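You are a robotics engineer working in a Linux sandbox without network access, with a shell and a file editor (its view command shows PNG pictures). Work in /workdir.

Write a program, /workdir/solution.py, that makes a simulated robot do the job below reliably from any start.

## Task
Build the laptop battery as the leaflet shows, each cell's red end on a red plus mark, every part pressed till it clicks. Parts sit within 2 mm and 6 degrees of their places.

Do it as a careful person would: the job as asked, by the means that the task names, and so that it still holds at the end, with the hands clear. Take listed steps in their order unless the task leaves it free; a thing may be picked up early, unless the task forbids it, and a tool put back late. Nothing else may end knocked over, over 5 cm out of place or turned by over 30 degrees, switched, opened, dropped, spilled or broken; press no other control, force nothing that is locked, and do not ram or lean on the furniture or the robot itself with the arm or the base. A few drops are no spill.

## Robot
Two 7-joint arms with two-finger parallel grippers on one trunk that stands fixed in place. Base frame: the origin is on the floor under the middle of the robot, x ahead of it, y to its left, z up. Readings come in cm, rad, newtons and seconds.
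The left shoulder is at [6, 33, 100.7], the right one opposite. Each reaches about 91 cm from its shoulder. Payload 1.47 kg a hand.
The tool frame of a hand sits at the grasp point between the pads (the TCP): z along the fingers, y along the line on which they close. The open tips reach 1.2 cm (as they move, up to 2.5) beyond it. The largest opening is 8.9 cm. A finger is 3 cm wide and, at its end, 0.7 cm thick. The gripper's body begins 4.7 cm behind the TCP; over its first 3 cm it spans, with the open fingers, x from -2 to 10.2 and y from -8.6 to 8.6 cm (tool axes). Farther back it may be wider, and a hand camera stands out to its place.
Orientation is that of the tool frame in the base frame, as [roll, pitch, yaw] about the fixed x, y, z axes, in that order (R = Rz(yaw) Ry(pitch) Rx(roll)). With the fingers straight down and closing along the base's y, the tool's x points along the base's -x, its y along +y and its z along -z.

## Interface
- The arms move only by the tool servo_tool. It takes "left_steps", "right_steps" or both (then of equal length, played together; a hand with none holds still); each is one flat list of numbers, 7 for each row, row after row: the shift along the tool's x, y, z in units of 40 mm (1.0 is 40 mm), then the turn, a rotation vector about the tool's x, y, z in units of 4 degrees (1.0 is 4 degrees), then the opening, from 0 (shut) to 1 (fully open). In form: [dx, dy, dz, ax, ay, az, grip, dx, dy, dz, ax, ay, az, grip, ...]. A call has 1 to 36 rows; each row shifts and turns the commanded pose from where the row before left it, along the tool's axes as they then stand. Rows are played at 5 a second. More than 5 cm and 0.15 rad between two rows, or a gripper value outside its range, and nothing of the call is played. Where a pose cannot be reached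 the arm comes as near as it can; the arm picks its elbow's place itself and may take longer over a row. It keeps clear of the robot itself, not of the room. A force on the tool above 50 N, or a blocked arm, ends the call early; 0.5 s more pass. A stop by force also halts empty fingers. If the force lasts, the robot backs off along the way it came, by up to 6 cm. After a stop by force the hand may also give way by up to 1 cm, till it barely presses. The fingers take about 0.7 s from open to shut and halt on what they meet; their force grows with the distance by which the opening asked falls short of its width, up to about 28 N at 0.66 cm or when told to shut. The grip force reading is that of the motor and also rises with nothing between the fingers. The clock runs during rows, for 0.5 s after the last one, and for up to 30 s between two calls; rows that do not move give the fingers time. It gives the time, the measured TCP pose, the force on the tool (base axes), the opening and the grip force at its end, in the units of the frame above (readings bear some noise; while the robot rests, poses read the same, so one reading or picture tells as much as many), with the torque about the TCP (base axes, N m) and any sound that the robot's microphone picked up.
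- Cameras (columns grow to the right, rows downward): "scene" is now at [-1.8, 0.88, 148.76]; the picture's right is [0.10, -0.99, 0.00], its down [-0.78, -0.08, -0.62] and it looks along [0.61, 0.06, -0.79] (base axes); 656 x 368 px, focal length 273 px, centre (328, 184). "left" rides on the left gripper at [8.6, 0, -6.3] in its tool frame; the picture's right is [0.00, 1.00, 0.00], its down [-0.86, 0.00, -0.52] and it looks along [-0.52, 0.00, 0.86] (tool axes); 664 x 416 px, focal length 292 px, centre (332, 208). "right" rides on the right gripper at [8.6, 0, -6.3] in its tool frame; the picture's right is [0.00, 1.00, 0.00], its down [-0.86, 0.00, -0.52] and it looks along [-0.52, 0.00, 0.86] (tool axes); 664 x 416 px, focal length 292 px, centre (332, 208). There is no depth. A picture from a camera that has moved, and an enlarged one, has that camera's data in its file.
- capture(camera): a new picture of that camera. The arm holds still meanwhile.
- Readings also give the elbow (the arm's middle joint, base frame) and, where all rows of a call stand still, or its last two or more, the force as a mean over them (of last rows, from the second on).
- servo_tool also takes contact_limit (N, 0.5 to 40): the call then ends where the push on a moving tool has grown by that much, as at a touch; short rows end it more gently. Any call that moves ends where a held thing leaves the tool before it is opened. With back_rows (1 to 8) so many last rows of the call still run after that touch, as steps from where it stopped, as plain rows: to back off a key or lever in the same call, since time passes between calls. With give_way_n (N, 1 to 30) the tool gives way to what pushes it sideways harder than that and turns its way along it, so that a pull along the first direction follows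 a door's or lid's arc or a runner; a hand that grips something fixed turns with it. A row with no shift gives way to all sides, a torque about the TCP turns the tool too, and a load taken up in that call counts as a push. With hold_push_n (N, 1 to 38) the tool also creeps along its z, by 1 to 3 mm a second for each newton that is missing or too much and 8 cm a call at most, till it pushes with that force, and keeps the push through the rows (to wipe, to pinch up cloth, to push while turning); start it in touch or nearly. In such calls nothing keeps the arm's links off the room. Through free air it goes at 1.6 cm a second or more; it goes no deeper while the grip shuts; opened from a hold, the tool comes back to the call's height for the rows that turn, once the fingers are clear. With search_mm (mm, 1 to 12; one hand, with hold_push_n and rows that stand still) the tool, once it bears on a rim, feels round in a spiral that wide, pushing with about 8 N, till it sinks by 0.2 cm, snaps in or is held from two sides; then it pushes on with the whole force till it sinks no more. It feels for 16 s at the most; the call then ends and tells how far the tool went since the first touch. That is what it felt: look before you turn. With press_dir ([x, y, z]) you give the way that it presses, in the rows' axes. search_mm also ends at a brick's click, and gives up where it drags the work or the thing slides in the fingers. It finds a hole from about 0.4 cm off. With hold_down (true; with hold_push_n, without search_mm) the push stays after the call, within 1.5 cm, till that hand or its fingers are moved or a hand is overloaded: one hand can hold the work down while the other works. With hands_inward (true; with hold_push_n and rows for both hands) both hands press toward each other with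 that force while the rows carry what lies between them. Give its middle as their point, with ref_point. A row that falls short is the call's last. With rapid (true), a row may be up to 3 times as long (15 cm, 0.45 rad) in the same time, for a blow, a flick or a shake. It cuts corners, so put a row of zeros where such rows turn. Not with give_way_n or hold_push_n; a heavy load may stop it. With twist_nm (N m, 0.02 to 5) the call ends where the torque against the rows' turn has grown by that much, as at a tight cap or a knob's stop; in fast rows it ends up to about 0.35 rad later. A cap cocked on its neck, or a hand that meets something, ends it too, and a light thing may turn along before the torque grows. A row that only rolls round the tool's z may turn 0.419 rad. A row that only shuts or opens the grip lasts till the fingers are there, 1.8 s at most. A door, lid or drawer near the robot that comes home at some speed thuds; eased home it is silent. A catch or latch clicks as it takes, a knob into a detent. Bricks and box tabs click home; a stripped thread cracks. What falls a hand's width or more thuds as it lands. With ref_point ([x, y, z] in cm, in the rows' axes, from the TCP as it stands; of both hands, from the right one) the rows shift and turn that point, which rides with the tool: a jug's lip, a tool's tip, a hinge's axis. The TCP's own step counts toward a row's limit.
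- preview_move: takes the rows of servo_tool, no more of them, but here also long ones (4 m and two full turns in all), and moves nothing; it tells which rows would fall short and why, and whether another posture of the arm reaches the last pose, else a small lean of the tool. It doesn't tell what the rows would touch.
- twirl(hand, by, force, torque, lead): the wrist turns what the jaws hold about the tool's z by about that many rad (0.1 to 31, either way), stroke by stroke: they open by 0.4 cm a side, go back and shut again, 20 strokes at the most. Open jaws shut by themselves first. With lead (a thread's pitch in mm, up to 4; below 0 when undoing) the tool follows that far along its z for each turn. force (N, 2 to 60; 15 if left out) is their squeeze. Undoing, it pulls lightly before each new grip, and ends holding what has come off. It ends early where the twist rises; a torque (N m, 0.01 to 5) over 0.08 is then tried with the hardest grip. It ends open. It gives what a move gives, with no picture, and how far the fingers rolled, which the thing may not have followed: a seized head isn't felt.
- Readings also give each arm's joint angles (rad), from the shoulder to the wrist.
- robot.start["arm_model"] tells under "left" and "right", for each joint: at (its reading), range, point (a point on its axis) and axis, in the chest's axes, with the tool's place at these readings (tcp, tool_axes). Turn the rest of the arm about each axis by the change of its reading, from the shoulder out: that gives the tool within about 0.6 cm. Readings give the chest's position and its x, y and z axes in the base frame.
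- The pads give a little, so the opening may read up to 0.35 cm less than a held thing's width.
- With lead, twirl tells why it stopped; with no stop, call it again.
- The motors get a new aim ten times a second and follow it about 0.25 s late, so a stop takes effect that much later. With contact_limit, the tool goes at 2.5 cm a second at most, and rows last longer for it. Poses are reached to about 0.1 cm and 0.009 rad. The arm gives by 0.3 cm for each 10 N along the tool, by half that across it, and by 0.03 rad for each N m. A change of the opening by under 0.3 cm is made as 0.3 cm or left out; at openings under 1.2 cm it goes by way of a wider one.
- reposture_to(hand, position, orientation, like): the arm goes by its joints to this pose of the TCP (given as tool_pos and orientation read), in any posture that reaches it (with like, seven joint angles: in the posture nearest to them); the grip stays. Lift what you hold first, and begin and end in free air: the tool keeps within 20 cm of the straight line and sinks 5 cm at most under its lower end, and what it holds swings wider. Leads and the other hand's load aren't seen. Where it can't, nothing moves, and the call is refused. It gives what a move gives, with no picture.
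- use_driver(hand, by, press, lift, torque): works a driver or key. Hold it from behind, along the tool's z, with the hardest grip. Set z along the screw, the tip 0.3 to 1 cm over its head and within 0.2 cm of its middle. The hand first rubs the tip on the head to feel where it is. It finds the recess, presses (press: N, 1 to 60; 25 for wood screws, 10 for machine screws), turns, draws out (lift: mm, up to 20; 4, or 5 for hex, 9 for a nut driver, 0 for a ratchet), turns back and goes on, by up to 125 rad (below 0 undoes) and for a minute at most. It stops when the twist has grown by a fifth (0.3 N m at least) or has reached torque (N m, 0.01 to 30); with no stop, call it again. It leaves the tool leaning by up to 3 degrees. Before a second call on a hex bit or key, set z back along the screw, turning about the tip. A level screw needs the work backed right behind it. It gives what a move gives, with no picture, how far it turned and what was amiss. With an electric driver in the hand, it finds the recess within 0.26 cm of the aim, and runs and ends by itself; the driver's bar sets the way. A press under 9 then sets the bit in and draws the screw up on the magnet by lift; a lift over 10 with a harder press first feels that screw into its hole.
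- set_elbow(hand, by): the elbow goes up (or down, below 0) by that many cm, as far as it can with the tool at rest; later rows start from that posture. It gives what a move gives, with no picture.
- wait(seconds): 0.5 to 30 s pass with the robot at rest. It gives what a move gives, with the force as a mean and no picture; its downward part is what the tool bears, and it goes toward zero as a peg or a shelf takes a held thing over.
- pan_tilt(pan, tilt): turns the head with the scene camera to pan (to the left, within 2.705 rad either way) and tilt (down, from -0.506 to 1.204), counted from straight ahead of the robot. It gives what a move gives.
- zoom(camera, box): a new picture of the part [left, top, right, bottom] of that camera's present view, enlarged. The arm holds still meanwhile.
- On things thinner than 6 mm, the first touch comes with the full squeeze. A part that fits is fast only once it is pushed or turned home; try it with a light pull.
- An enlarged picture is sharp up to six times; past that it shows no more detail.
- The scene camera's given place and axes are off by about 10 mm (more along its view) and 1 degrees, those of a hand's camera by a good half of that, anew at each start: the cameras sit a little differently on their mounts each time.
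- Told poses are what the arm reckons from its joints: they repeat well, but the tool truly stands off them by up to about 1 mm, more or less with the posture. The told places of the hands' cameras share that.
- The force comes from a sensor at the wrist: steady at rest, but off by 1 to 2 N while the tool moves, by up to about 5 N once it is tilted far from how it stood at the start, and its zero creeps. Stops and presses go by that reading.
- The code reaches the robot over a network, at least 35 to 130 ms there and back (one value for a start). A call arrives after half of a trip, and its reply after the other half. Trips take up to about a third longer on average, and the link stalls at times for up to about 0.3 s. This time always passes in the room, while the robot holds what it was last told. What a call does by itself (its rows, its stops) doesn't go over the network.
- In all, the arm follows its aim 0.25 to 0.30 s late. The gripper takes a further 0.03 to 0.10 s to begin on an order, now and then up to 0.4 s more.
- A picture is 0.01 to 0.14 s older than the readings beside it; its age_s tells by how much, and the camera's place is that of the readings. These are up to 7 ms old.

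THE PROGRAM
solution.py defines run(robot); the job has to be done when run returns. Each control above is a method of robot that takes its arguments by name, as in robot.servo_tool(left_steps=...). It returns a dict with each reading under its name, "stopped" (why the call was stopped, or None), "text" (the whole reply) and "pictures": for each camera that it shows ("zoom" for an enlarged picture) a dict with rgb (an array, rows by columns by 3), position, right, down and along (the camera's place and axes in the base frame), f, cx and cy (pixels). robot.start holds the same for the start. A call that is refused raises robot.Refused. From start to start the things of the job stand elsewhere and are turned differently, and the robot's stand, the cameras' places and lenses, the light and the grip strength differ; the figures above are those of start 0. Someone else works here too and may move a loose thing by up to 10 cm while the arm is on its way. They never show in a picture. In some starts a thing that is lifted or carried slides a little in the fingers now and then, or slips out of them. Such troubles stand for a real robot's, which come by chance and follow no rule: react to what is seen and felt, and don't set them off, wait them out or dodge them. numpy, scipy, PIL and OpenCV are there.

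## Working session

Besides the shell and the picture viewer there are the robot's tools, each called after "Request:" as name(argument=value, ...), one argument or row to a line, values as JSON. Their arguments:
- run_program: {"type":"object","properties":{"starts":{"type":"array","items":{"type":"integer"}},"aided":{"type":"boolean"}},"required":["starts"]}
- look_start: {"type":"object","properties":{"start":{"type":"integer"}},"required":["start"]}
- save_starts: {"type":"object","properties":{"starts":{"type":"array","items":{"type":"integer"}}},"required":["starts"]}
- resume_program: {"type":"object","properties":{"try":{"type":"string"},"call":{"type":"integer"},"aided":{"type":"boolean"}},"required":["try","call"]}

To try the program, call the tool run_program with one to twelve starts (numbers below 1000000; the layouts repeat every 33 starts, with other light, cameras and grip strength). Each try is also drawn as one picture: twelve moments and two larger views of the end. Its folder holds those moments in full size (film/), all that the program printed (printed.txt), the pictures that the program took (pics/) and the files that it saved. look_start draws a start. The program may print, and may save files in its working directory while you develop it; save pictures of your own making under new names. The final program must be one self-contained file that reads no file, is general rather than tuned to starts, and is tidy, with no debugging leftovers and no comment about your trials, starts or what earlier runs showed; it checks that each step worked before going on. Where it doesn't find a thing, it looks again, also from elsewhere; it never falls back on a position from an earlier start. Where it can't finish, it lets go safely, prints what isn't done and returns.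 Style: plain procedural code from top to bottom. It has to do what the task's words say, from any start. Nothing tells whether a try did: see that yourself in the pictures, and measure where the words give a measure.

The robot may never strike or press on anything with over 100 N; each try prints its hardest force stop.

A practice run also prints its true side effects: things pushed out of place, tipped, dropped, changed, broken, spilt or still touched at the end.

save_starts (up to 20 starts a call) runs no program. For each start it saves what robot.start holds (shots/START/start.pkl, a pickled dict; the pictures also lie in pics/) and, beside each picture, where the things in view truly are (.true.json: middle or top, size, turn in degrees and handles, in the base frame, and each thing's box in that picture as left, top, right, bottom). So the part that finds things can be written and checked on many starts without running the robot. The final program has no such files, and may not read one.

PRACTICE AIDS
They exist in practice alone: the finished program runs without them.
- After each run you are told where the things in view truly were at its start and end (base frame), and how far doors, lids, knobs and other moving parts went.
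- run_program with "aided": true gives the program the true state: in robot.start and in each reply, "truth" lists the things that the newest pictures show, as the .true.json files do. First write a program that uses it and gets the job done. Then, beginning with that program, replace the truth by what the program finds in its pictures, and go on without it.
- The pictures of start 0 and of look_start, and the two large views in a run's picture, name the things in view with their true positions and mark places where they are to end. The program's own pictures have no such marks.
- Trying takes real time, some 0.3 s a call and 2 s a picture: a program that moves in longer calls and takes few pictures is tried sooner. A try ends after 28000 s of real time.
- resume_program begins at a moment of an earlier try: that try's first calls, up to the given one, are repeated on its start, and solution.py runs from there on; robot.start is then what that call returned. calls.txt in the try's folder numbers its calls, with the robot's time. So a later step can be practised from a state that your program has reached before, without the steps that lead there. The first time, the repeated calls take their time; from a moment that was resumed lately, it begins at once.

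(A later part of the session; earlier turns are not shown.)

```bash
cd /workdir; cat src/c_cam.py src/d_travel.py src/g_map.py
```

```text
# ---------------------------------------------------------------- pictures

def tip_reach(opening):
    """How far the finger tips stand beyond the tool's origin at this opening."""
    return float(np.interp(opening, (0, 1.6, 2.2, 3.1, 4.5, 6.7, 8.9), (2.48, 2.53, 2.53, 2.5, 2.38, 1.96, 1.24)))


def told_camera(picture):
    axes = np.stack([picture["right"], picture["down"], picture["along"]], axis=1)
    return pose(picture["position"], Rotation.from_matrix(axes).as_matrix())


def project(view, points):
    local = apply(inverse(view["camera"]), points)
    return local[..., :2] / np.maximum(local[..., 2:], 0.5) * view["f"] + view["centre"]


def sample(image, pixels, outside=0):
    pixels = (pixels - 0.5).astype(np.float32)
    return cv2.remap(image, pixels[..., 0], pixels[..., 1], cv2.INTER_LINEAR, borderValue=outside)


def finger_mask(view, opening):
    """1 where the fingers and their links leave the picture free."""
    free = np.ones(view["rgb"].shape[:2], np.uint8)
    tip, gap = tip_reach(opening), opening / 2
    for side in (-1, 1):
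        plate = grid((-1.68, 1.68), (gap - 0.08, gap + 0.75), (tip + 0.06, tip - 4.2))
        back = grid((-1.0, 1.0), (gap, gap + 1.4), (tip - 0.8, tip - 4.2))
        links = np.vstack([grid((-1.7, 1.7), (gap - 0.08, gap + 1.7), (tip - 3.9,)),
                           grid((-1.7, 1.7), (0.3, gap + 5.5), (tip - 7.0,))])
        for shape in (plate, back, links):
            pixels = project(view, apply(view["tool"], shape * (1, side, 1)))
            cv2.fillConvexPoly(free, cv2.convexHull(np.round(pixels - 0.5).astype(np.int32)), 0)
    return free


def photograph(robot, hand, points=None):
    """A picture from the hand, enlarged round the given points, with its camera's true pose."""
    servo(robot, hand, aim[hand])
    whole = robot.start["pictures"][hand]
    if points is None:
        picture = take_readings(robot.capture(camera=hand))["pictures"][hand]
    else:
        size = np.array(whole["rgb"].shape[1::-1], float)
        pixels = project({"camera": aim[hand] @ mount[hand] @ lens[hand], "f": whole["f"],
                          "centre": (whole["cx"], whole["cy"])}, points)
        half = size / 2 * np.clip((np.ptp(pixels, axis=0) / size).max(), 0.2, 0.98)
        middle = np.clip((pixels.min(axis=0) + pixels.max(axis=0)) / 2, half, size - half)
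        box = np.r_[middle - half, middle + half].tolist()
        picture = take_readings(robot.zoom(camera=hand, box=box))["pictures"]["zoom"]
    told = told_camera(picture)
    view = {"rgb": picture["rgb"].astype(np.float32) / white[hand], "f": picture["f"],
            "centre": (picture["cx"], picture["cy"]), "told": told, "hand": hand,
            "camera": told @ lens[hand], "tool": told @ inverse(mount[hand])}
    view["free"] = finger_mask(view, now[hand + "_opening"])
    return view


def top_view(view, frame, span, cell):
    """The picture laid out on the frame's xy plane: colours, validity and each pixel's xy."""
    xs, ys = (np.arange(low + cell / 2, high, cell) for low, high in (span[:2], span[2:]))
    xy = np.stack(np.meshgrid(xs, ys), axis=-1)
    pixels = project(view, apply(frame, np.dstack([xy, np.zeros(xy.shape[:2])])))
    shrink = cell * view["f"] / abs(view["camera"][2, 3] - frame[2, 3])
    image = sample(cv2.GaussianBlur(view["rgb"], (0, 0), max(0.4, 0.4 * shrink)), pixels)
    return image, sample(view["free"].astype(np.float32), pixels) > 0.99, xy


def blobs(mask, cell, least, most):
    """The connected patches of the mask with an area between least and most (cm2)."""
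    count, labels, stats, _ = cv2.connectedComponentsWithStats(mask.astype(np.uint8))
    return [labels == k for k in range(1, count) if least < stats[k, cv2.CC_STAT_AREA] * cell ** 2 < most]


def morph(mask, operation, size, cell):
    pixels = 2 * int(size / cell / 2) + 1
    kernel = cv2.getStructuringElement(cv2.MORPH_ELLIPSE, (pixels, pixels))
    return cv2.morphologyEx(mask.astype(np.uint8), operation, kernel) > 0


def is_red(image):
    red, green, blue = np.moveaxis(image, -1, 0)
    return (red > 1.6 * green + 0.03) & (red > 1.6 * blue + 0.03)


def finger_points(opening, width=None):
    """Points on the fingers (tool frame), with the stretch that they cross in closing to the width."""
    tip, gap = tip_reach(opening), opening / 2
    inner = gap if width is None else width / 2 + 0.1
    finger = np.vstack([grid(np.linspace(-1.6, 1.6, 9), (inner, gap, gap + 0.33, gap + 0.65), (tip,)),
                        grid((-1.6, 1.6), (gap, gap + 0.65), tip - np.array([0.5, 1.0, 2.0, 3.0])),
                        grid(np.linspace(-1.0, 1.0, 5), (gap + 1.0, gap + 1.3), (tip - 0.9,))])
    return np.vstack([finger, finger * (1, -1, 1)])


def body_points(opening):
    """Points a little outside the finger links, the gripper's body, the camera and the wrist."""
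    tip, gap = tip_reach(opening), opening / 2
    return np.vstack([grid((-2.0, 2.0), (-gap - 2.0, gap + 2.0), (tip - 3.7,)),
                      grid((-2.3, 2.3), (-gap - 6.2, gap + 6.2), (tip - 6.5,)),
                      grid((-2.5, 2.0, 6.5, 10.8), (-4.5, -1.5, 1.5, 4.5), (-4.2,)),
                      grid((-4.5, 11.2), (-5.0, 0.0, 5.0), (-9.0, -13.0)),
                      grid((-6.0, 0.0, 6.0), (-6.0, 0.0, 6.0), (-18.0, -24.0))])


def cargo_points(kind, held):
    steps = [np.linspace(-half, half, int(2 * half) + 2) for half in HALF[kind]]
    return apply(held, grid(steps[0], steps[1], steps[2][[0, -1]]))


def travel(robot, hand, goal, cargo=np.zeros((0, 3))):
    """Goes by the joints to the goal, on a way that keeps the hand and its load off everything."""
    joints = posture(hand, goal)
    if joints is None:
        return False
    if "bench" not in world:
        return reposture(robot, hand, goal, joints)
    heights = widened(height_map(), 0.5)
    points = np.vstack([finger_points(now[hand + "_opening"]), body_points(now[hand + "_opening"]), cargo])
    start = aim[hand]
    needed = min(0.8, headroom(heights, apply(start, points)).min() - 0.2)
    if headroom(heights, apply(goal, points)).min() < 0.3:
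        return False
    routes = [[], [pose(goal[:3, 3], start[:3, :3])]]
    for shift in ((0, 0, 3), (-6, 0, 3), (-6, 0, 9), (-14, 0, 6), (-14, 0, 14)):
        routes += [[pose(shift) @ start], [pose(shift) @ goal], [pose(shift) @ start, pose(shift) @ goal]]
    for route in routes:
        stops = [np.array(now[hand + "_joint angles"]), *(posture(hand, stop) for stop in route), joints]
        if any(stop is None for stop in stops):
            continue
        way = np.vstack([np.linspace(a, b, int(np.abs(a - b).max() / 0.05) + 2) for a, b in zip(stops, stops[1:])])
        if all(headroom(heights, apply(forward(hand, angles)[0], points)).min() > min(needed, 0.3) for angles in way):
            return all(reposture(robot, hand, stop, angles) for stop, angles in zip(route + [goal], stops[1:]))
    return False


def park(robot, hand):
    side = 1 if hand == "left" else -1
    goal = pose(arms[hand]["point"][0] + (30, 2 * side, -2)) @ tool_turn(0)
    if np.linalg.norm(aim[hand] - goal) > 0.01 and not travel(robot, hand, goal):
        raise RuntimeError(f"the {hand} arm cannot be drawn back")


def take_over(robot, hand):
    """Draws the other arm back, so that this one has the bench to itself."""
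    park(robot, HANDS[1 - HANDS.index(hand)])
    world["hand"] = hand


def hands_in_turn():
    """Both hands, the one that is over the bench first."""
    return sorted(HANDS, key=lambda hand: hand != world["hand"])


def span(hand, point):
    return np.linalg.norm((point - arms[hand]["point"][0])[:2])


def look_down(robot, hand, target, height, yaws):
    """Brings the camera straight over the target, with the first yaw that the arm can take."""
    for pitch in (CAMERA_PITCH, 18.0):
        for yaw in yaws:
            turn = tool_turn(yaw, pitch)
            if travel(robot, hand, pose(target + (0, 0, height) - apply(turn, mount[hand][:3, 3])) @ turn):
                return True
    return False


def look_from(robot, hand, target, distance, yaws, pitch=0.0):
    """Points the camera at the target from one of these sides, leaning the hand to reach."""
    outward = heading(target - arms[hand]["point"][0])
    for lean in (0, 8, 16, 24, 32):
        for yaw in yaws:
            turn = turned("zyz", [outward, -lean, -outward]) @ tool_turn(yaw, pitch)
            if travel(robot, hand, pose(target - apply(turn @ mount[hand], (0, 0, distance))) @ turn):
                return True
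    return False


# ---------------------------------------------------------------- what lies on the bench

def bench_view(view, level, cell):
    return top_view(view, raised(world["bench"], level), BENCH, cell)


def note_leaflet(view):
    """Notes, for each strip of the bench, where the leaflet's foot stands behind the work board."""
    image, valid, xy = bench_view(view, TABLE_LEVEL, MAP_CELL)
    paper = (image[..., 2] < 1.02 * image[..., :2].mean(axis=2)) & (image[..., 1] > 0.45)
    paper = morph(paper & valid & (xy[..., 1] > WORK_BOARD[3] + 0.6), cv2.MORPH_OPEN, 0.5, MAP_CELL)
    for sheet in blobs(paper, MAP_CELL, 12, np.inf):
        foot = minimum_filter1d(np.where(sheet, xy[..., 1], np.inf).min(axis=0), 15)
        world["leaflet"] = np.minimum(world["leaflet"], foot)


def height_map(without=None, loose=True):
    """The height of whatever stands on the bench, in the tray's frame."""
    ys = np.arange(BENCH[2] + MAP_CELL / 2, BENCH[3], MAP_CELL)
    heights = np.clip((ys[:, None] - world["leaflet"]) * LEAFLET_SLOPE, 0, LEAFLET_HEIGHT) + TABLE_LEVEL
    solids = [grid(area[:2], area[2:4], area[4:]) for area in FITTINGS]
    for part in world["seated"] + [part for part in world["loose"] if loose and part is not without]:
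        frame = inverse(world["bench"]) @ part["pose"]
        solids.append(apply(frame, corners(HALF[part["kind"]])))
        if part["kind"] == "lid":
            solids.append(apply(frame, corners(RIDGE_HALF) + RIDGE_MIDDLE))
    tops = np.full(heights.shape, TABLE_LEVEL, np.float32)
    for solid in sorted(solids, key=lambda solid: solid[:, 2].max()):
        cells = ((solid[:, :2] - (BENCH[0], BENCH[2])) / MAP_CELL).astype(np.int32)
        cv2.fillConvexPoly(tops, cv2.convexHull(cells), solid[:, 2].max())
    return np.maximum(heights, tops).astype(np.float32)


def widened(heights, margin):
    size = 2 * round(margin / MAP_CELL) + 1
    return cv2.dilate(heights, cv2.getStructuringElement(cv2.MORPH_ELLIPSE, (size, size)))


def headroom(heights, points):
    """How high each point (base frame) stands over the height map."""
    local = apply(inverse(world["bench"]), points)
    cells = ((local[..., :2] - (BENCH[0], BENCH[2])) / MAP_CELL).astype(int)
    cells = np.clip(cells, 0, np.array(heights.shape[::-1]) - 1)
    return local[..., 2] - heights[cells[..., 1], cells[..., 0]]


def match_pattern(kind, shares, valid, cell):
    """For each pixel, how well the part's pattern lies there, and at what heading."""
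    size = int(np.hypot(*HALF[kind][:2]) / cell) + 5
    offsets = np.stack(np.meshgrid(*[np.arange(-size, size + 1) * cell] * 2), axis=-1) @ (1, 1j)

    def mean_over(image, local, area, margin=0.0):
        inside = (ramp(np.minimum(local.real - area[0], area[1] - local.real) + margin, -cell / 2, cell / 2)
                  * ramp(np.minimum(local.imag - area[2], area[3] - local.imag) + margin, -cell / 2, cell / 2))
        return cv2.filter2D(image, -1, (inside / inside.sum()).astype(np.float32), borderType=cv2.BORDER_CONSTANT)

    headings = np.arange(0, 360 if len(PATTERNS[kind]) > 1 else 180, 10)
    scores = []
    for degrees in headings:
        local = offsets * np.exp(-1j * np.radians(degrees))
        gains = [mean_over(shares[colour], local, area) - least for colour, least, *area in PATTERNS[kind]]
        if kind == "foot":
            gains[0] -= 1.5 * ramp(mean_over(shares["grey"], local, PATTERNS[kind][0][2:], 0.9), 0.55, 1)
        scores.append(np.where(np.min(gains, axis=0) > 0, np.mean(gains, axis=0), 0))
    return np.max(scores, axis=0) * valid, headings[np.argmax(scores, axis=0)]


def hides(view, part, point, margin):
    """Whether the part, grown by the margin, covers the point in this view."""
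    shape = project(view, apply(part["pose"], corners(np.array(HALF[part["kind"]]) + (margin, margin, 0))))
    return cv2.pointPolygonTest(cv2.convexHull(shape.astype(np.float32)), project(view, point).tolist(), False) > 0


def in_sight(view, part):
    half = np.array(HALF[part["kind"]]) + 0.3
    points = grid(np.linspace(-1, 1, 9), np.linspace(-1, 1, 3), (0,)) * half
    return sample(view["free"], project(view, apply(part["pose"], points))[None]).mean()


def find_parts(view):
    """The loose parts that show in a view from above."""
    cell, level = 0.25, 1.0
    image, valid, xy = bench_view(view, level, cell)
    valid &= xy[..., 1] < np.interp(xy[..., 0], np.linspace(*BENCH[:2], len(world["leaflet"])), world["leaflet"]) + 1
    left, top, width, height = cv2.boundingRect(valid.astype(np.uint8))
    image, valid, xy = (array[top:top + height, left:left + width] for array in (image, valid, xy))
    spots = apply(world["bench"], np.dstack([xy, np.full(valid.shape, level)]))
    ground = spots[..., 2] - headroom(widened(height_map(loose=False), 0.4), spots)
    shares = {colour: likeness(colour, image) * valid for pattern in PATTERNS.values() for colour, *_ in pattern}

    # The feet differ from the work board by a faint tint only, so the board's own tint is taken out.
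    bare = valid & (np.ptp(image, axis=2) < 0.04 * image[..., 1]) & (np.abs(ground - world["bench"][2, 3]) < 0.2)
    weight = bare[..., None] + np.full(3, 1e-3, np.float32)
    tint = cv2.GaussianBlur(np.where(bare[..., None], image, 1) * weight, (0, 0), 4 / cell)
    evened = image * cv2.GaussianBlur(weight, (0, 0), 4 / cell) / tint
    shares["grey"] = ramp(likeness("grey", evened), 0.42, 0.72) * ramp(evened[..., 1], 0.45, 0.55) * valid

    eye, found = view["camera"][:3, 3], []
    riser = {"kind": "riser", "pose": world["bench"] @ pose(RISER_MIDDLE)}
    closed = any(part["kind"] == "lid" for part in world["seated"])
    for kind in PATTERNS:
        if sum(part["kind"] == kind for part in world["seated"]) == len(SEATS[kind]):
            continue
        scores, headings = match_pattern(kind, shares, valid, cell)
        peaks = np.argwhere((scores > 0) & (scores == cv2.dilate(scores, np.ones((5, 5), np.uint8))))
        for spot in sorted(map(tuple, peaks), key=lambda spot: -scores[spot]):
            others = [part for part in found + world["seated"] if part["kind"] == kind]
            if kind == "foot" and not closed:
                others = found + [{"kind": "tray", "pose": raised(world["bench"], HALF["tray"][2])}]
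            if kind == "foot" and hides(view, riser, spots[spot], 0.35):
                continue
            if any(hides(view, other, spots[spot], 0.3 if other["kind"] == kind else 0.7) for other in others):
                continue
            middle = eye + (spots[spot] - eye) * (ground[spot] + HALF[kind][2] - eye[2]) / (spots[spot][2] - eye[2])
            guess = pose(middle, world["bench"][:3, :3]) @ turned("z", headings[spot])
            fitted, share = fit_part(kind, guess, [view], (1, 1, 0.05, 0.5, 0.5, 20))
            if share > 0.4 or kind != "lid":
                found.append({"kind": kind, "pose": fitted if share > 0.4 else guess})
    return [part for part in found if in_sight(view, part) > 0.85]


def note_parts(view):
    """Brings the list of loose parts up to date for the stretch of bench that the view shows."""
    note_leaflet(view)
    found = find_parts(view)
    kept = [old for old in world["loose"] if in_sight(view, old) < 1 and not any(
        new["kind"] == old["kind"] and hides(view, new, old["pose"][:3, 3], 0.4) for new in found)]
    world["loose"] = kept + found
```

```bash
cd /workdir; cat src/f_see.py src/h_look.py
```

```text
# ---------------------------------------------------------------- seeing the parts

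def ramp(value, nothing, full):
    return np.clip((value - nothing) / (full - nothing), 0, 1)


def likeness(colour, image):
    """How much each pixel looks like the named surface."""
    red, green, blue = np.log(np.moveaxis(image, -1, 0) + 0.02)
    blueness = blue - (red + green) / 2
    if colour == "teal":
        return ramp(green - red, 0.25, 0.5) * ramp(blue - green, 0.1, 0.03) * ramp(blue - green, -0.16, -0.1)
    if colour == "green":
        return ramp(green - red, 0.1, 0.25) * ramp(blue - green, -0.05, -0.11)
    if colour == "red":
        return ramp(green - red, -0.35, -0.7)
    if colour == "yellow":
        return ramp(blueness, -0.15, -0.45) * ramp(green - red, -0.55, -0.4)
    if colour == "grey":
        return ramp(blueness, -0.015, 0.04) * ramp(blueness, 0.14, 0.08) * ramp(green, -1.3, -0.7)
    if colour == "dark":
        return ramp(green, 0.0, -1.3) * ramp(blueness, 0.3, 0.14)
    return ramp(green, -1.3, 0.0)


def box(half, middle=(0, 0, 0), rounding=0.0, chamfer=0.0):
    """Points that span a box whose upright edges are rounded and whose others are chamfered."""
    turns = np.radians(np.arange(0, 360, 22.5))
    ring = np.c_[np.cos(turns), np.sin(turns), 0 * turns]
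    rims = [corners(np.array(half) - (rounding, rounding, drop))[:, None] + ring * (rounding - chamfer + drop)
            for drop in (0.0, chamfer)]
    return np.unique(np.reshape(rims, (-1, 3)), axis=0) + middle


def barrel(start, end, radius):
    return np.array([(x, radius * np.cos(a), radius * np.sin(a))
                     for x in (start, end) for a in np.radians(np.arange(0, 360, 10))])


# The convex surfaces whose outlines are fitted to the pictures.
SURFACES = {
    "board": [("green", box((6.44, 0.795, 0.065), (0, 0, -0.335))), ("pale", box((0.47, 0.61, 0.19), (5.7, 0, 0)))],
    "block": [("yellow", box((1.39, 0.79, 0.8), rounding=0.12, chamfer=0.04))],
    "cell": [("teal", barrel(-3.23, 2.24, 0.875)), ("red", barrel(2.24, 3.235, 0.893))],
    "lid": [("dark", box((11.27, 3.39, 0.43), (0, 0, -0.04))), ("pale", box((5.03, 0.66, 0), (0, -2.2, 0.6)))],
    "foot": [("grey", box((1.18, 0.775, 0.535), rounding=0.17)),
             *[("grey", box((1.16, 0.755, 0), (0, 0, z), 0.17)) for z in (0.535, -0.535)]]}

# What tells a part from above: colour, least share of it, x from, x to, y from, y to.
PATTERNS = {
    "lid": [("dark", 0.5, -10.5, 9.5, -1.0, 3.0), ("pale", 0.45, -4.7, 4.7, -2.7, -1.7),
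            ("dark", 0.5, -10.5, -5.8, -2.8, -1.5), ("dark", 0.5, 5.8, 10.5, -2.8, -1.5)],
    "board": [("green", 0.4, -6.2, -2.3, -0.6, 0.6), ("green", 0.3, 2.3, 5.0, -0.6, 0.6),
              ("pale", 0.55, 5.3, 6.1, -0.4, 0.4)],
    "cell": [("teal", 0.55, -3.1, 2.0, -0.7, 0.7), ("red", 0.45, 2.3, 3.2, -0.7, 0.7)],
    "block": [("yellow", 0.45, -1.4, 1.4, -0.8, 0.8)],
    "foot": [("grey", 0.5, -1.15, 1.15, -0.75, 0.75)]}


def outline(view, points):
    """Evenly spread points on the shape's outline in the view, and their outward normals."""
    pixels = project(view, points)
    ring = cv2.convexHull(pixels.astype(np.float32), returnPoints=False)[:, 0]
    ring = np.r_[ring, ring[0]]
    sides = np.diff(pixels[ring], axis=0)
    length = np.r_[0, np.cumsum(np.linalg.norm(sides, axis=1) + 1e-6)]
    count = int(np.clip(np.linalg.norm(np.ptp(points, axis=0)) * 12, 48, 120))
    spots = (np.arange(count) + 0.5) / count * length[-1]
    side = np.searchsorted(length, spots) - 1
    normals = sides[side, ::-1] * (1, -1) / np.diff(length)[side, None]
    return np.stack([np.interp(spots, length, axis) for axis in points[ring].T], axis=1), normals


def find_edges(view, colour, points, reach):
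    """Looks across the shape's outline for the surface's edge.  Gives the outline's visible
    points, the plane through the camera in which each one's edge lies, and its clearness."""
    points, normals = outline(view, points)
    local = apply(inverse(view["camera"]), points)
    scale = view["f"] / np.maximum(local[:, 2:], 0.5)
    step = max(0.02, 0.5 / np.median(scale))
    count = int(np.ceil(reach / step))
    offsets = np.arange(-count - 6, count + 7) * step * scale
    pixels = project(view, points)[:, None] + offsets[..., None] * normals[:, None]
    tangent = (normals[:, ::-1] * (1, -1) * scale * step)[:, None]
    profile = np.mean([sample(view["rgb"], pixels + k * tangent) for k in range(-3, 4)], axis=0)
    free = sample(view["free"], pixels) > 0

    inward = np.r_[np.ones(5), 0, 0, 0, -np.ones(5)] / 5
    contrast = correlate1d(likeness(colour, profile), inward, axis=1)
    slope = gaussian_filter1d(np.log(profile + 0.1), 1.2, axis=1, order=1)
    sharpness = np.linalg.norm(slope, axis=2) + 2 * np.ptp(slope, axis=2)
    if colour == "grey" and reach < 0.3:
        # Shaded grey has no tint, but its edges are crisper than those of shadows.
        step_up = slope.mean(axis=2)
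        contrast = np.maximum(contrast, 9 * np.abs(step_up - gaussian_filter1d(step_up, 4, axis=1)))
    score = (sharpness * np.maximum(contrast, 0) * minimum_filter1d(free, 13, axis=1))[:, 6:-6]
    best, rows = score.argmax(axis=1) + 6, np.arange(len(points))
    near = best[:, None] + np.arange(-2, 3)
    peak = sharpness[rows[:, None], near] ** 3 + 1e-12
    found = project(view, points) + normals * ((offsets[rows[:, None], near] * peak).sum(1) / peak.sum(1))[:, None]
    planes = np.c_[normals, -np.sum(normals * (found - view["centre"]), axis=1) / view["f"]]
    planes = planes / np.linalg.norm(planes, axis=1, keepdims=True) @ view["camera"][:3, :3].T
    planes = np.c_[planes, -planes @ view["camera"][:3, 3]]
    clear = ramp(contrast[rows, best], 0.05, 0.25) * ramp(sharpness[rows, best], 0.01, 0.03) * (score.max(axis=1) > 0)
    visible = free[:, count:count + 13].all(axis=1)
    return points[visible], planes[visible], clear[visible]


def faces(view, frame, points):
    """Whether the surface is turned to the camera; a flat one shows from its outer side only."""
    eye = apply(inverse(frame), view["camera"][:3, 3])
    return np.ptp(points[:, 2]) > 0 or eye[2] * np.sign(points[0, 2]) > 0.3 * np.linalg.norm(eye)


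def fit_part(kind, guess, views, slack, reach=0.6):
    """Fits the part's outline to the views.  The slack says how far the pose may leave the
    guess along and about its own axes (cm, degrees).  Gives the pose and the share of the
    outline that lies on an edge."""
    stiffness = (0.1 / np.r_[slack[:3], np.radians(slack[3:])]) ** 2
    change, share = np.zeros(6), 0.0
    for width in np.r_[reach, np.geomspace(reach, 0.12, 5)]:
        frame = guess @ nudge(change)
        found = [find_edges(view, colour, apply(frame, points), width)
                 for view in views for colour, points in SURFACES[kind] if faces(view, frame, points)]
        points, planes, clear = (np.concatenate(column) for column in zip(*found))
        if clear.sum() < 8:
            share = 0.0
            continue
        misses = np.sum(points * planes[:, :3], axis=1) + planes[:, 3]
        turning = np.cross(points - frame[:3, 3], planes[:, :3])
        slopes = np.c_[planes[:, :3] @ guess[:3, :3], turning @ guess[:3, :3]]
        step = np.zeros(6)
        for spread in width * np.array([0.6, 0.4, 0.25, 0.25]):
            weights = clear / (1 + ((misses + slopes @ step) / spread) ** 2) ** 2
            step = -np.linalg.solve(slopes.T * weights @ slopes + np.diag(stiffness),
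                                    slopes.T * weights @ misses + stiffness * change)
        change += step
        share = np.mean(clear * np.exp(-((misses + slopes @ step) / 0.08) ** 2))
    return guess @ nudge(change), share


def lying_poses(kind, rough):
    """The ways in which a part seen from above at this rough pose may lie."""
    level = pose(rough[:3, 3]) @ turned("z", heading(rough[:3, 0]))
    if kind in ("block", "foot"):
        turns = [turned("zyz", [toward, 28, yaw - toward]) for toward in range(0, 360, 60) for yaw in (-20, 20)]
        turns += [turned("z", yaw) @ side for yaw in (-25, 0, 25) for side in (pose(), turned("x", 90), turned("y", 90))]
    else:
        turns = [turned("y", pitch) for pitch in (0, -10, 10)]
    return [raised(level, rise) @ turn for rise in (0, -0.7) for turn in turns]


def settle(kind, frame):
    """Of the poses in which a cell or a foot looks the same, the most upright one.
    A foot that the robot has laid down itself is known to lie as it was laid."""
    if kind == "cell":
        return frame @ turned("x", np.degrees(np.arctan2(-frame[2, 1], frame[2, 2])))
    laid = [other[:3, 2] for other in world["laid"] if np.linalg.norm(other[:3, 3] - frame[:3, 3]) < 1.5]
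    top = np.array([0, 0, 0.4]) + (laid[-1] if laid else 0)
    return frame @ turned("x", 180) if kind == "foot" and frame[:3, 2] @ top < 0 else frame


def locate(kind, rough, views):
    """The part's whole pose from views of several sides, and how well it fits them."""
    slack = (2, 2, 2, 0.1 if kind == "cell" else 30, 30, 30)
    fits = [fit_part(kind, guess, views, slack) for guess in lying_poses(kind, rough)]
    frame, share = fit_part(kind, max(fits, key=lambda fit: fit[1])[0], views, slack, 0.25)
    up = max(np.vstack([frame[:3, :3].T, -frame[:3, :3].T]), key=lambda axis: axis[2])
    if kind in ("block", "foot") and angle(up, (0, 0, 1)) < 5:
        # So slight a tilt of so small a part is an error of the fit: it lies flat.
        frame = pose(frame[:3, 3], Rotation.from_rotvec(np.cross(up, (0, 0, 1))).as_matrix() @ frame[:3, :3])
    return settle(kind, frame), share


def block_sense(frame, views):
    """Which way up and round the block lies, by its dark fins; None while they do not show."""
    across = np.linspace(-0.6, 0.6, 31)
    patches = [(1, (0, 0, 1), grid(np.linspace(0.75, 1.25, 12), across, (0.8,)).reshape(12, 31, 3)),
               (1, (1, 0, 0), grid((1.39,), across, np.linspace(0.3, 0.7, 12)).reshape(31, 12, 3).swapaxes(0, 1)),
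               (-1, (1, 0, 0), grid((1.39,), across, np.linspace(-0.72, -0.5, 12)).reshape(31, 12, 3).swapaxes(0, 1))]
    options = [frame @ turned("zx", [yaw, roll]) for yaw in (0, 180) for roll in (0, 90, 180, 270)]
    scores = np.zeros(len(options))
    for number, option in enumerate(options):
        for sign, normal, points in patches:
            ripples = []
            for view in views:
                pixels, sight = project(view, apply(option, points)), view["camera"][:3, 3] - option[:3, 3]
                facing = angle(option[:3, :3] @ normal, sight / np.linalg.norm(sight)) < 68
                if facing and sample(view["free"], pixels).all():
                    profile = sample(view["rgb"], pixels)[..., 0].mean(axis=0)
                    ripples.append(np.abs(profile[2:] - profile[:-2]).mean() / profile.mean())
            if ripples:
                scores[number] += sign * (ramp(max(ripples), 0.05, 0.15) - 0.3)
    second, best = np.argsort(scores)[-2:]
    return options[best] if scores[best] > max(0.6, scores[second] + 0.5) else None


def picture_of(robot, hand, kind, frame, margin):
    return photograph(robot, hand, apply(frame, corners(np.array(HALF[kind]) + (margin, margin, 0))))


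def survey(robot, wide=False):
    """Looks the whole bench over; a wide survey also looks from other places."""
    for hand in hands_in_turn():
        take_over(robot, hand)
        set_jaws(robot, hand, FULL_OPENING)
        side = np.sign(apply(inverse(world["bench"]), arms[hand]["point"][0])[0])
        for x, y in ((32, -5), (30, 14), (6, 14), (6, -6), (10, -18)) if wide else ((19, 6), (19, -14)):
            if look_down(robot, hand, apply(world["bench"], (side * x, y, 0)), 32, (0, 20, -20, 180)):
                note_parts(photograph(robot, hand))


def examine(robot, hand, part):
    """Finds the part afresh from above, then measures it from two or three sides.
    Gives its new entry in the list of loose parts, or None if it is not there."""
    kind, middle = part["kind"], part["pose"][:3, 3]
    distance = 26 if kind == "lid" else 20
    outward = heading(middle - arms[hand]["point"][0])
    along = heading(part["pose"][:3, 0])
    yaws = [outward + turn for turn in (0, 45, -45, 90, -90, 135, -135)]
    if kind in ("lid", "board"):
        yaws = sorted((along + 90, along - 90), key=lambda yaw: -np.cos(np.radians(yaw - outward))) + yaws
    take_over(robot, hand)
    set_jaws(robot, hand, FULL_OPENING)
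    if not look_down(robot, hand, middle, distance, yaws):
        return None
    note_parts(photograph(robot, hand))
    near = [other for other in world["loose"]
            if other["kind"] == kind and np.linalg.norm((other["pose"][:3, 3] - middle)[:2]) < 3]
    if not near:
        return None
    part = min(near, key=lambda other: np.linalg.norm(other["pose"][:3, 3] - middle))
    rough, along = part["pose"], heading(part["pose"][:3, 0])
    views = [picture_of(robot, hand, kind, rough, 2.5)]
    for sides in [(90, -90, 0, 180)] + [(0, 180, 45, -135)] * (kind in ("block", "foot")):
        if look_from(robot, hand, rough[:3, 3], distance, along + np.array(sides[:2])) or \
                look_from(robot, hand, rough[:3, 3], distance, along + np.array(sides[2:])):
            views.append(picture_of(robot, hand, kind, rough, 2.5))
    frame, share = locate(kind, rough, views)
    if share < 0.5:
        return None
    if kind == "block":
        sensed = block_sense(frame, views)
        for side in (180, 0, -90, 90):
            if sensed is None and look_from(robot, hand, frame[:3, 3], distance, [heading(frame[:3, 0]) + side], -12):
                views.append(picture_of(robot, hand, kind, frame, 2.0))
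                sensed = block_sense(frame, views)
        if sensed is None:
            return None
        frame = sensed
    part["pose"] = frame
    return part
```

```bash
cd /workdir; cat src/e_cal.py src/z_dev.py; cat dev/ds.py; cat dev/show.py; cat /tmp/ed.py; ls runs
```

```text
# ---------------------------------------------------------------- tray and camera calibration

def spot_tray(view, height):
    """The tray's rough pose from its six red squares, or None."""
    cell, frame = 0.1, pose((*view["camera"][:2, 3], height + TRAY_FLOOR))
    image, valid, xy = top_view(view, frame, (-35, 35, -35, 35), cell)
    squares = blobs(morph(is_red(image) & valid, cv2.MORPH_CLOSE, 0.4, cell), cell, 0.3, 2.2)
    spots = np.array([xy[square].mean(axis=0) @ (1, 1j) for square in squares])
    marks = PLUS_MARKS[:, :2] @ (1, 1j)
    best, found = 0.0, None
    for first, last in itertools.permutations(spots, 2):
        scale = (last - first) / (marks[2] - marks[0])
        if not 0.8 < abs(scale) < 1.25:
            continue
        origin = first - scale * marks[0]
        matches = np.sum(np.abs((origin + scale * marks)[:, None] - spots).min(axis=1) < 0.7)
        if matches < 5:
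            continue
        guess = frame @ pose((origin.real, origin.imag, -TRAY_FLOOR)) @ turned("z", np.degrees(np.angle(scale)))
        ends = apply(guess, grid((13.2 * abs(scale), -8.5 * abs(scale)), (-0.4, 0.4), (TRAY_FLOOR,)))
        shade = sample(view["rgb"], project(view, ends)[None]).mean(axis=(0, 2))
        score = matches + shade[:2].mean() - shade[2:].mean()
        if score > best:
            best, found = score, guess
    return found


def plus_pixels(view, guess):
    """The middles of the white crosses that show clearly: (mark's number, pixel)."""
    cell = 0.025
    arm = np.abs(np.arange(-0.5 + cell / 2, 0.5, cell))
    bar = (arm[:, None] < 0.36) & (arm[None, :] < 0.085)
    cross = cv2.GaussianBlur((bar | bar.T).astype(np.float32), (0, 0), 1.5)
    found = []
    for number, mark in enumerate(PLUS_MARKS):
        frame = guess @ pose(mark)
        image, valid, _ = top_view(view, frame, (-1.1, 1.1, -1.1, 1.1), cell)
        match = cv2.matchTemplate(np.ascontiguousarray(image[..., 1]), cross, cv2.TM_CCOEFF_NORMED)
        if valid.all() and match.max() > 0.85:
            weight = np.maximum(match - match.max() + 0.05, 0)
            row, column = [(weight * index).sum() / weight.sum() for index in np.indices(match.shape)]
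            offset = (np.array([column, row]) - (len(match) - 1) / 2) * cell
            found.append((number, project(view, apply(frame, (*offset, 0)))))
    return found


def solve_camera(hand, sightings, height=None):
    """Fits the camera's mounting error and the tray's pose to the crosses seen."""
    guess = tray[hand]

    def tray_of(values):
        return guess @ nudge(np.r_[values[6:9], 0, 0, values[9]])

    def misses(values):
        marks = apply(tray_of(values), PLUS_MARKS)
        rows = [0.01 * values[:3], values[3:6]]
        for view, number, pixel in sightings:
            camera = view["told"] @ nudge(values[:6])
            miss = project({**view, "camera": camera}, marks[number]) - pixel
            rows.append(miss * 25 / view["f"])
        if height is not None:
            rows.append([5 * (tray_of(values)[2, 3] - height)])
        return np.concatenate(rows)

    solution = least_squares(misses, np.zeros(10), loss="soft_l1", f_scale=0.05)
    lens[hand], tray[hand] = nudge(solution.x[:6]), tray_of(solution.x)
    return np.median(np.abs(solution.fun))


def find_tray(robot, hand):
    """Looks over the bench ahead until the tray shows."""
    for x, y in ((55, 0), (55, 15), (55, -15), (68, 0), (45, 0)):
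        if look_down(robot, hand, np.array([x, y, ROUGH_BENCH_HEIGHT]), 34, (0, 30, -30)):
            view = photograph(robot, hand)
            view["rgb"] /= np.percentile(view["rgb"][view["free"] > 0], 80, axis=0)
            found = spot_tray(view, ROUGH_BENCH_HEIGHT)
            if found is not None:
                return found
    raise RuntimeError("the tray was not found")


def calibrate(robot, hand):
    """Learns the camera's true mounting, the colour cast and the tray's pose for this hand."""
    along = heading(tray[hand][:3, 0])
    middle = apply(tray[hand], PLUS_MARKS.mean(axis=0))
    sightings, mounts = [], []
    for yaw, pitch, shift in ((90, CAMERA_PITCH, 0), (90, CAMERA_PITCH, 11), (90, CAMERA_PITCH, -11),
                              (180, 5, 0), (-90, 5, 7), (-90, 5, -7), (0, 20, 0)):
        if not look_from(robot, hand, middle + shift * tray[hand][:3, 0], 26, [along + yaw], pitch):
            continue
        view = photograph(robot, hand, apply(tray[hand], corners((15, 6, 0.1))))
        mounts.append(inverse(read_tool(hand)) @ view["told"])
        if not sightings:
            image, valid, xy = top_view(view, tray[hand], (-16, 16, -7, 7), 0.1)
            pale = valid & (image.mean(axis=2) > np.percentile(image.mean(axis=2)[valid], 70))
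            colour = np.median(image[pale], axis=0)
            white[hand] = white[hand] * colour
            view["rgb"] /= colour
        guess = spot_tray(view, tray[hand][2, 3])
        if guess is not None and guess[:3, 0] @ tray[hand][:3, 0] > 0.9:
            sightings += [(view, number, pixel) for number, pixel in plus_pixels(view, guess)]
    if len(sightings) < 14 or solve_camera(hand, sightings) > 0.06:
        raise RuntimeError(f"the {hand} camera could not be calibrated on the tray")
    mean = np.mean(mounts, axis=0)
    mount[hand] = pose(mean[:3, 3], Rotation.from_matrix(mean[:3, :3]).as_matrix())

    # A touch on the tray's floor ties the heights seen to the finger tips.
    set_jaws(robot, hand, 0.0)
    for x in (0.0, 6.9, -6.9):
        for flip in (0, 180):
            floor = raised(tray[hand], TRAY_FLOOR + tip_reach(0)) @ pose((x, 0, 0)) @ tool_turn(flip)
            if travel(robot, hand, raised(floor, 4)):
                servo(robot, hand, raised(floor, 1.2))
                touched = feel(robot, hand, raised(floor, -1.0))
                height = read_tool(hand)[2, 3] - tip_reach(0) - TRAY_FLOOR
                servo(robot, hand, raised(floor, 5))
                if touched and abs(height - tray[hand][2, 3]) < 0.6:
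                    solve_camera(hand, sightings, height)
                    set_jaws(robot, hand, FULL_OPENING)
                    return
    raise RuntimeError(f"the {hand} hand did not feel the tray's floor")


def prepare(robot):
    for store in (now, clicks, arms, world):
        store.clear()
    take_readings(robot.start)
    load_arms(robot.start)
    for hand in HANDS:
        aim[hand], jaws[hand] = read_tool(hand), FULL_OPENING
        mount[hand] = inverse(aim[hand]) @ told_camera(robot.start["pictures"][hand])
        lens[hand], white[hand] = np.eye(4), np.full(3, 160, np.float32)
    for hand in HANDS:
        park(robot, hand)
    tray["left"] = find_tray(robot, "left")
    calibrate(robot, "left")
    park(robot, "left")
    tray["right"] = tray["left"]
    calibrate(robot, "right")
    strips = round((BENCH[1] - BENCH[0]) / MAP_CELL)
    world.update(bench=tray["right"], hand="right", leaflet=np.full(strips, BENCH[3]),
                 loose=[], seated=[], missed=[], laid=[])




import pickle, time, traceback
_run = run
def run(robot):
    G = globals(); views = []; R2 = lambda v, n=2: np.round(np.asarray(v, float), n).tolist()
    t0 = time.time()
    if robot.start['clock'] < 1: G['RESUME'] = None
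    def say(*a): print('[%4.0f]' % now.get('clock', 0), *a)
    def wrap(name, after):
        f = G[name]
        def w(*a, **k):
            r = f(*a, **k); after(r, *a, **k); return r
        G[name] = w
    def tr(kind, frame):
        c = apply(frame, (0, 0, .45 * (kind == 'lid')))
        T = [t for t in now.get('truth') or [] if t['name'].split()[-1] == kind and 'work' not in t['name']]
        if not T: return ''
        t = min(T, key=lambda t: np.linalg.norm(t['centre'] - c))
        return 'ERR %s yaw %.0f tilt %s/%.0f' % (R2(c - t['centre']), (heading(frame[:3, 0]) - t['yaw'] + 90) % 180 - 90, t['tilt'], angle(frame[:3, 2], (0, 0, 1)))
    last = {'fit': (np.eye(4), 0)}
    def ph(v, robot, hand, points=None):
        if 'bench' in world:
            v['n'] = len(views)
            views.append({**v, 'rgb': cv2.imencode('.png', np.round(v['rgb'] * white[hand]).astype(np.uint8))[1], 'free': None, 'opening': now[hand + '_opening'], 'truth': now.get('truth'), 'by': traceback.extract_stack()[-3].name + '/' + traceback.extract_stack()[-4].name, 'clock': now['clock'], 'aim': aim[hand]})
    wrap('photograph', ph)
    def fp(r, kind, guess, vs, slack, reach=0.6):
        last['fit'] = r; last.setdefault('all', []).append(r[1])
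        if 'n' in vs[-1] and r[1] > views[vs[-1]['n']].get('share', -1): views[vs[-1]['n']].update(kind=kind, guess=guess, fit=r[0], share=r[1])
    wrap('fit_part', fp)
    wrap('prepare', lambda r, robot: say('prepared', {h: R2(tray[h][:3, 3]) for h in HANDS}))
    wrap('survey', lambda r, robot, wide=False: say('SURVEY', wide, ''.join(p['kind'][:2] + ' ' for p in world['loose'])))
    wrap('examine', lambda r, robot, hand, part: say('examine', hand, part['kind'], R2(part['pose'][:3, 3], 1), 'v%d' % len(views), 'FAILED' if r is None else tr(r['kind'], r['pose']), 'sh %.2f' % last['fit'][1]))
    wrap('plan_grasp', lambda r, part, seat: say(' plan', 'NO PLAN' if r is None else '%s w%.1f gap%.1f lean%.0f roll%.0f tip%s' % (r[0], r[3], (r[2] - r[3]) / 2, angle(-r[1][:3, 2], (0, 0, 1)), np.degrees(np.arcsin(r[1][2, 1])), R2(apply(inverse(r[4]), (0, 0, tip_reach(r[3])))))))
    wrap('pick', lambda r, robot, hand, part, *a: say(' pick', 'ok' if r else 'FAILED', 'sh %.2f' % last['fit'][1], 'shift', R2(last['fit'][0][:3, 3] - part['pose'][:3, 3]), 'open', now[hand + '_opening'], now.get('stopped')))
    def mh(r, robot, hand, kind, held, width):
        if r is None: return say(' held NONE', now[hand + '_opening'], 'v%d' % (len(views) - 1), R2(last['all'][-9:]))
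        d = inverse(held) @ r; views[-1].update(held=held, width=width)
        say(' held v%d' % (len(views) - 1), R2(d[:3, 3]), R2(Rotation.from_matrix(d[:3, :3]).as_rotvec(degrees=True), 1), 'sh %.2f/%.2f' % (last['all'][-19], max(last['all'][-19:])), tr(kind, pose(aim[hand][:3, 3], views[-1]['tool'][:3, :3]) @ r), 'off', R2(views[-1]['tool'][:3, 3] - aim[hand][:3, 3]))
    wrap('measure_held', mh)
    def fe(r, robot, hand, goal, newtons=3.5):
        if 'bench' in world: say('  feel', r, 'over seat', R2(read_tool(hand)[:3, 3] - goal[:3, 3] - (0, 0, .5)), R2(force_on(hand), 1))
    wrap('feel', fe)
    forces = []
    wrap('force_on', lambda r, hand: forces.append(r))
    wrap('press', lambda r, robot, hand, rest, n, low: say('  press' if n > 20 else '  EASE to %.2f' % (read_tool(hand)[2, 3] - low), 'clicked' if clicks else 'SILENT' if n > 20 else '', [R2(f - rest, 0) for f in forces[-3:]]))
    wrap('insert', lambda r, robot, hand, kind, seat, *a: say(' insert', r.upper() if r != 'in' else r))
    def si(r, robot, kind, seat):
        hand = world['hand']
        d = inverse(tray[hand] @ pose(seat)) @ last['fit'][0]
        say(' check v%d' % (len(views) - 1), r, R2(d[:3, 3]), R2(Rotation.from_matrix(d[:3, :3]).as_rotvec(degrees=True), 1), 'sh %.2f' % last['fit'][1], tr(kind, last['fit'][0]))
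    wrap('sits_in_seat', si)
    def tk(r, reply):
        if reply.get('stopped') and 'as much as was asked' not in reply['stopped'] and 'sank and bears' not in reply['stopped']: say('   STOPPED', reply['stopped'][:150])
        if reply.get('heard') and reply['heard'] != 'snap': say('   HEARD', reply['heard'])
    wrap('take_readings', tk)
    calls = [RESUME[2] if RESUME else 0]
    spent = {}
    class Counted:
        def __getattr__(self, name):
            f = getattr(robot, name)
            if name == 'start' and RESUME:
                import glob, json
                return {'pictures': {h: {**json.load(open(min(glob.glob('/workdir/runs/%s*/pics/000_%s.json' % (RESUME[0], h)), key=len))), 'rgb': np.zeros((416, 664, 3))} for h in HANDS}}
            if name in ('start', 'Refused'): return f
            def c(*a, **k):
                calls[0] += 1; t = time.time()
                try: return f(*a, **k)
                finally: spent[name] = spent.get(name, np.zeros(2)) + (1, time.time() - t)
            return c
    inst = G['install']; state = ('tray', 'lens', 'mount', 'white', 'arms', 'world', 'aim', 'jaws')
    def install(robot, kind, seat):
        n = len(world['seated'])
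        if n >= STOP: return False
        if RESUME and any(np.allclose(apply(world['bench'], seat), p['pose'][:3, 3]) for p in world['seated']): return True
        pickle.dump({k: G[k] for k in state}, open('snap%d.pkl' % n, 'wb'))
        say('== step', n, kind, 'call', calls[0])
        return inst(robot, kind, seat)
    G['install'] = install
    ins = G['insert']; count = [0]
    def insert(*a):
        count[0] += 1
        if count[0] > len(world['seated']) + SPARE: raise RuntimeError('too many inserts')
        return ins(*a)
    G['insert'] = insert
    if RESUME:
        import glob
        d = pickle.load(open(min(glob.glob('/workdir/runs/%s*/snap%d.pkl' % RESUME[:2]), key=len), 'rb'))
        for k in state: G[k].update(d[k])
        world.setdefault('laid', [])
        count[0] = len(world['seated'])
        take_readings(robot.start)
        for h in HANDS:
            if np.linalg.norm(aim[h] - read_tool(h)) > 0.5: aim[h], jaws[h] = read_tool(h), now[h + '_opening']
        def first(robot, wide=False): G['survey'] = sv
        G['prepare'], sv, G['survey'] = lambda robot: None, G['survey'], first
    try:
        _run(Counted())
    finally:
        print('real %.0f s, cpu %.0f' % (time.time() - t0, time.process_time()), {k: R2(v, 0) for k, v in spent.items()})
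        pickle.dump(dict(views=views, tray=tray, lens=lens, mount=mount, white=white, arms=arms, world=world), open('log.pkl', 'wb'))
import pickle, numpy as np, glob, sys, cv2
sys.path.insert(0,'/workdir/dev')
def build(*names):
    g={}
    src=''.join(open('/workdir/src/%s.py'%n).read() for n in names)
    exec(compile(src,'sol','exec'),g)
    return g
def load(run,g):
    d=pickle.load(open('/workdir/runs/%s/log.pkl'%run,'rb'))
    for k in ('tray','lens','mount','white','arms'):
        g[k].clear(); g[k].update(d[k])
    for v in d['log']:
        v['raw']=v['rgb']; v['rgb']=v['rgb'].astype(np.float32)/d['white'][v['hand']]
    return d
def u8(img,gain=190,gamma=1.0):
    return np.clip((np.maximum(img,0)**gamma)*gain,0,255).astype(np.uint8)
def save(name,img):
    cv2.imwrite('/workdir/pics/'+name,img[...,::-1])
RUNS=['009_start5']+['010_start%d'%s for s in (0,2,6,7,8,13,17)]
def draw(g,v,kind,P,col=(255,0,255),im=None):
    if im is None: im=u8(v['rgb']).copy()
    for c,p in g['SURFACES'][kind]:
        px=g['project'](v,g['apply'](P,p))-0.5
        cv2.polylines(im,[np.round(cv2.convexHull(px.astype(np.float32))*16).astype(np.int32)],True,col,1,cv2.LINE_AA,4)
    return im
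def pairs(d):
    L=d['log']
    for a,b in zip(L,L[1:]):
        if isinstance(a['tag'],tuple) and a['tag'][0]=='top' and isinstance(b['tag'],tuple) and b['tag'][0]=='pre':
            t=a['tag'][1]; yield t['name'].split()[-1],t,a,b
ALL=('a_head','b_arm','c_cam','d_travel','e_cal','f_see','g_map','h_look','i_plan','j_act')
def loadrun(run,g):
    f=sorted(glob.glob('/workdir/runs/%s*/log.pkl'%run),key=len)[0]
    d=pickle.load(open(f,'rb'))
    for k in ('tray','lens','mount','white','arms','world'):
        g[k].clear(); g[k].update(d[k])
    return d
def view(d,g,n):
    v=dict(d['views'][n]); v['rgb']=cv2.imdecode(v['rgb'],1).astype(np.float32)/d['white'][v['hand']]
    v['free']=g['finger_mask'](v,v['opening']); return v
def sheet(ims,cols,name='m.png',scale=1):
    ims=[cv2.resize(i,(int(664*scale),int(416*scale)),interpolation=cv2.INTER_AREA) for i in ims]
    while len(ims)%cols: ims.append(ims[0]*0)
    save(name,np.vstack([np.hstack(ims[i:i+cols]) for i in range(0,len(ims),cols)]))
import sys; sys.path.insert(0,'/workdir/dev')
from ds import *
g=build(*ALL); d=loadrun(sys.argv[1],g); ims=[]
for n in map(int,sys.argv[4:]):
    v=view(d,g,n); im=u8(v['rgb'],200,0.8).copy()
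    if 'fit' in v: draw(g,v,v['kind'],v['fit'],im=im)
    cv2.putText(im,'%d %s %s %.2f'%(n,v['by'],v.get('kind',''),v.get('share',0)),(4,20),0,0.65,(255,0,0),2)
    ims.append(im)
sheet(ims,int(sys.argv[2]),scale=float(sys.argv[3]))
def sub(f,a,b):
    s=open('/workdir/src/'+f).read(); assert s.count(a)==1,(f,a,s.count(a)); open('/workdir/src/'+f,'w').write(s.replace(a,b))
def func(f,name,new):
    import re
    s=open('/workdir/src/'+f).read()
    m=re.search(r'^def %s\(.*?(?=^def |^# ---|\Z)'%name,s,re.S|re.M); assert m,(f,name)
    tail='\n\n\n' if new and m.end()<len(s) else '\n' if new else ''
    open('/workdir/src/'+f,'w').write(s[:m.start()]+new.strip('\n')+tail+s[m.end():])
001_start0
003_start0
004_start0
005_start0
006_start0
007_start0
008_start0
009_start5
010_start0
010_start13
010_start17
010_start2
010_start6
010_start7
010_start8
011_start0
012_start0
013_start0
014_start0
015_start0
016_start5
016_start6
016_start7
016_start8
017_start1
017_start10
017_start11
017_start12
017_start2
017_start3
017_start4
017_start9
018_start1
019_start1
```

```bash
cd /workdir; cat runs/019_start1/printed.txt | cut -c1-220 | head -90; ls runs/019_start1; sed -n 1,5p runs/019_start1/calls.txt
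```

```text
[ 823] == step 10 foot call 573
[ 830] examine left foot [70.3, 22.5, 75.3] v1 FAILED sh 0.00
[ 847] SURVEY False fo 
[ 864] examine right foot [68.1, 0.1, 75.3] v9 ERR [-0.02, -0.1, 0.08] yaw 0 tilt 180/0 sh 0.86
[ 864]  plan right w1.6 gap0.6 lean0 roll0 tip[0.5, -0.0, -0.12]
[ 882]  pick ok sh 0.83 shift [-0.01, -0.01, 0.0] open 1.52 None
[ 884]  held v10 [-0.01, 0.04, -0.01] [0.0, 0.5, 0.0] sh 0.98/0.99 ERR [-0.07, -0.08, 0.01] yaw -0 tilt 180/1 off [-0.05, -0.01, -0.02]
[ 890]   feel True over seat [0.01, 0.05, 0.03] [-0.3, -0.9, 0.1]
[ 893]  insert in
[ 900]   feel True over seat [0.04, 0.02, -0.02] [0.3, -0.6, 0.8]
[ 920]   press SILENT [[-4.0, -2.0, 34.0], [-4.0, -2.0, 35.0], [-4.0, -2.0, 36.0]]
[ 936] examine right foot [61.5, -6.7, 77.8] v15 ERR [0.0, -0.11, 0.07] yaw -0 tilt 180/0 sh 0.81
[ 936]  plan right w1.6 gap0.6 lean7 roll-0 tip[-0.48, -0.0, 0.12]
[ 954]  pick ok sh 0.85 shift [-0.02, 0.03, 0.0] open 1.6 None
[ 967]  insert SET DOWN
[ 982] examine right foot [53.4, -5.6, 76.5] v20 ERR [0.01, -0.11, 0.12] yaw 0 tilt 180/0 sh 0.85
[ 982]  plan right w1.6 gap0.6 lean0 roll0 tip[-0.0, 0.0, -0.12]
[ 997]  pick ok sh 0.87 shift [0.0, 0.02, 0.0] open 1.52 None
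[1000]  held v21 [-0.06, 0.06, 0.0] [-0.0, 0.4, -0.0] sh 0.94/0.96 ERR [-0.08, -0.03, 0.02] yaw -0 tilt 180/1 off [-0.06, -0.06, 0.0]
[1006]   feel True over seat [0.02, 0.06, 0.04] [0.2, -0.8, 0.4]
[1009]  insert in
[1016]   feel True over seat [0.06, 0.02, -0.02] [0.3, -0.6, 0.3]
[1037]   press SILENT [[-4.0, -2.0, 36.0], [-3.0, -1.0, 36.0], [-4.0, -2.0, 37.0]]
[1052] examine right foot [61.5, -6.7, 77.8] v26 ERR [0.02, -0.07, 0.07] yaw 0 tilt 180/0 sh 0.82
[1052]  plan right w1.6 gap0.6 lean7 roll-0 tip[-0.48, -0.0, 0.12]
[1072]  pick ok sh 0.84 shift [-0.02, -0.01, 0.0] open 1.6 None
[1085]  insert SET DOWN
[1101] examine right foot [53.5, -5.5, 76.2] v31 ERR [-0.05, -0.06, 0.1] yaw -0 tilt 180/180 sh 0.86
[1101]  plan right w1.6 gap0.6 lean7 roll-0 tip[-0.48, -0.0, 0.12]
[1121]  pick ok sh 0.91 shift [-0.01, -0.0, 0.0] open 1.52 None
[1132]  insert SET DOWN
[1146] examine right foot [53.5, -5.5, 76.2] v36 ERR [0.0, -0.07, 0.11] yaw -0 tilt 180/180 sh 0.82
[1146]  plan right w1.6 gap0.6 lean7 roll-0 tip[-0.48, -0.0, 0.12]
[1167]  pick ok sh 0.88 shift [-0.0, 0.01, 0.0] open 1.56 None
[1178]  insert SET DOWN
[1191] examine right foot [53.5, -5.6, 76.2] v41 ERR [0.01, -0.07, 0.13] yaw 0 tilt 180/180 sh 0.84
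[1191]  plan right w1.6 gap0.6 lean7 roll-0 tip[-0.48, -0.0, 0.12]
[1214]  pick ok sh 0.87 shift [-0.0, 0.06, 0.0] open 1.56 None
[1225]  insert SET DOWN
[1238] examine right foot [53.5, -5.6, 76.2] v46 ERR [0.0, -0.03, 0.13] yaw -0 tilt 180/175 sh 0.82
[1238]  plan right w1.6 gap0.6 lean8 roll-5 tip[-0.48, -0.0, 0.12]
[1258]  pick ok sh 0.80 shift [-0.04, 0.05, 0.01] open 1.56 None
[1269]  insert SET DOWN
[1281] examine right foot [53.5, -5.6, 76.2] v51 ERR [-0.07, -0.09, 0.09] yaw -0 tilt 180/180 sh 0.82
[1281]  plan right w1.6 gap0.6 lean7 roll-0 tip[-0.48, -0.0, 0.12]
[1301]  pick ok sh 0.84 shift [-0.02, -0.04, 0.0] open 1.56 None
[1312]  insert SET DOWN
[1328] examine right foot [53.5, -5.6, 76.3] v56 ERR [-0.02, -0.03, 0.09] yaw -0 tilt 180/180 sh 0.85
[1328]  plan right w1.6 gap0.6 lean7 roll-0 tip[-0.48, -0.0, 0.12]
[1347]  pick ok sh 0.91 shift [-0.01, 0.0, 0.0] open 1.56 None
[1358]  insert SET DOWN
[1371] examine right foot [53.5, -5.6, 76.3] v61 ERR [-0.04, -0.08, 0.1] yaw -0 tilt 180/180 sh 0.82
[1371]  plan right w1.6 gap0.6 lean7 roll-0 tip[-0.48, -0.0, 0.12]
[1391]  pick ok sh 0.87 shift [0.01, 0.05, 0.0] open 1.56 None
Stopped: too many inserts
Not done: foot
real 848 s, cpu 73 {'reposture_to': [67.0, 226.0], 'servo_tool': [225.0, 494.0], 'capture': [16.0, 16.0], 'zoom': [46.0, 40.0]}
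calls.txt
film
film.png
log.pkl
pics
printed.txt
snap10.pkl
solution.py
1 3.4 s reposture_to
2 7.0 s reposture_to
3 9.4 s reposture_to
4 10.2 s servo_tool
5 10.3 s capture
```

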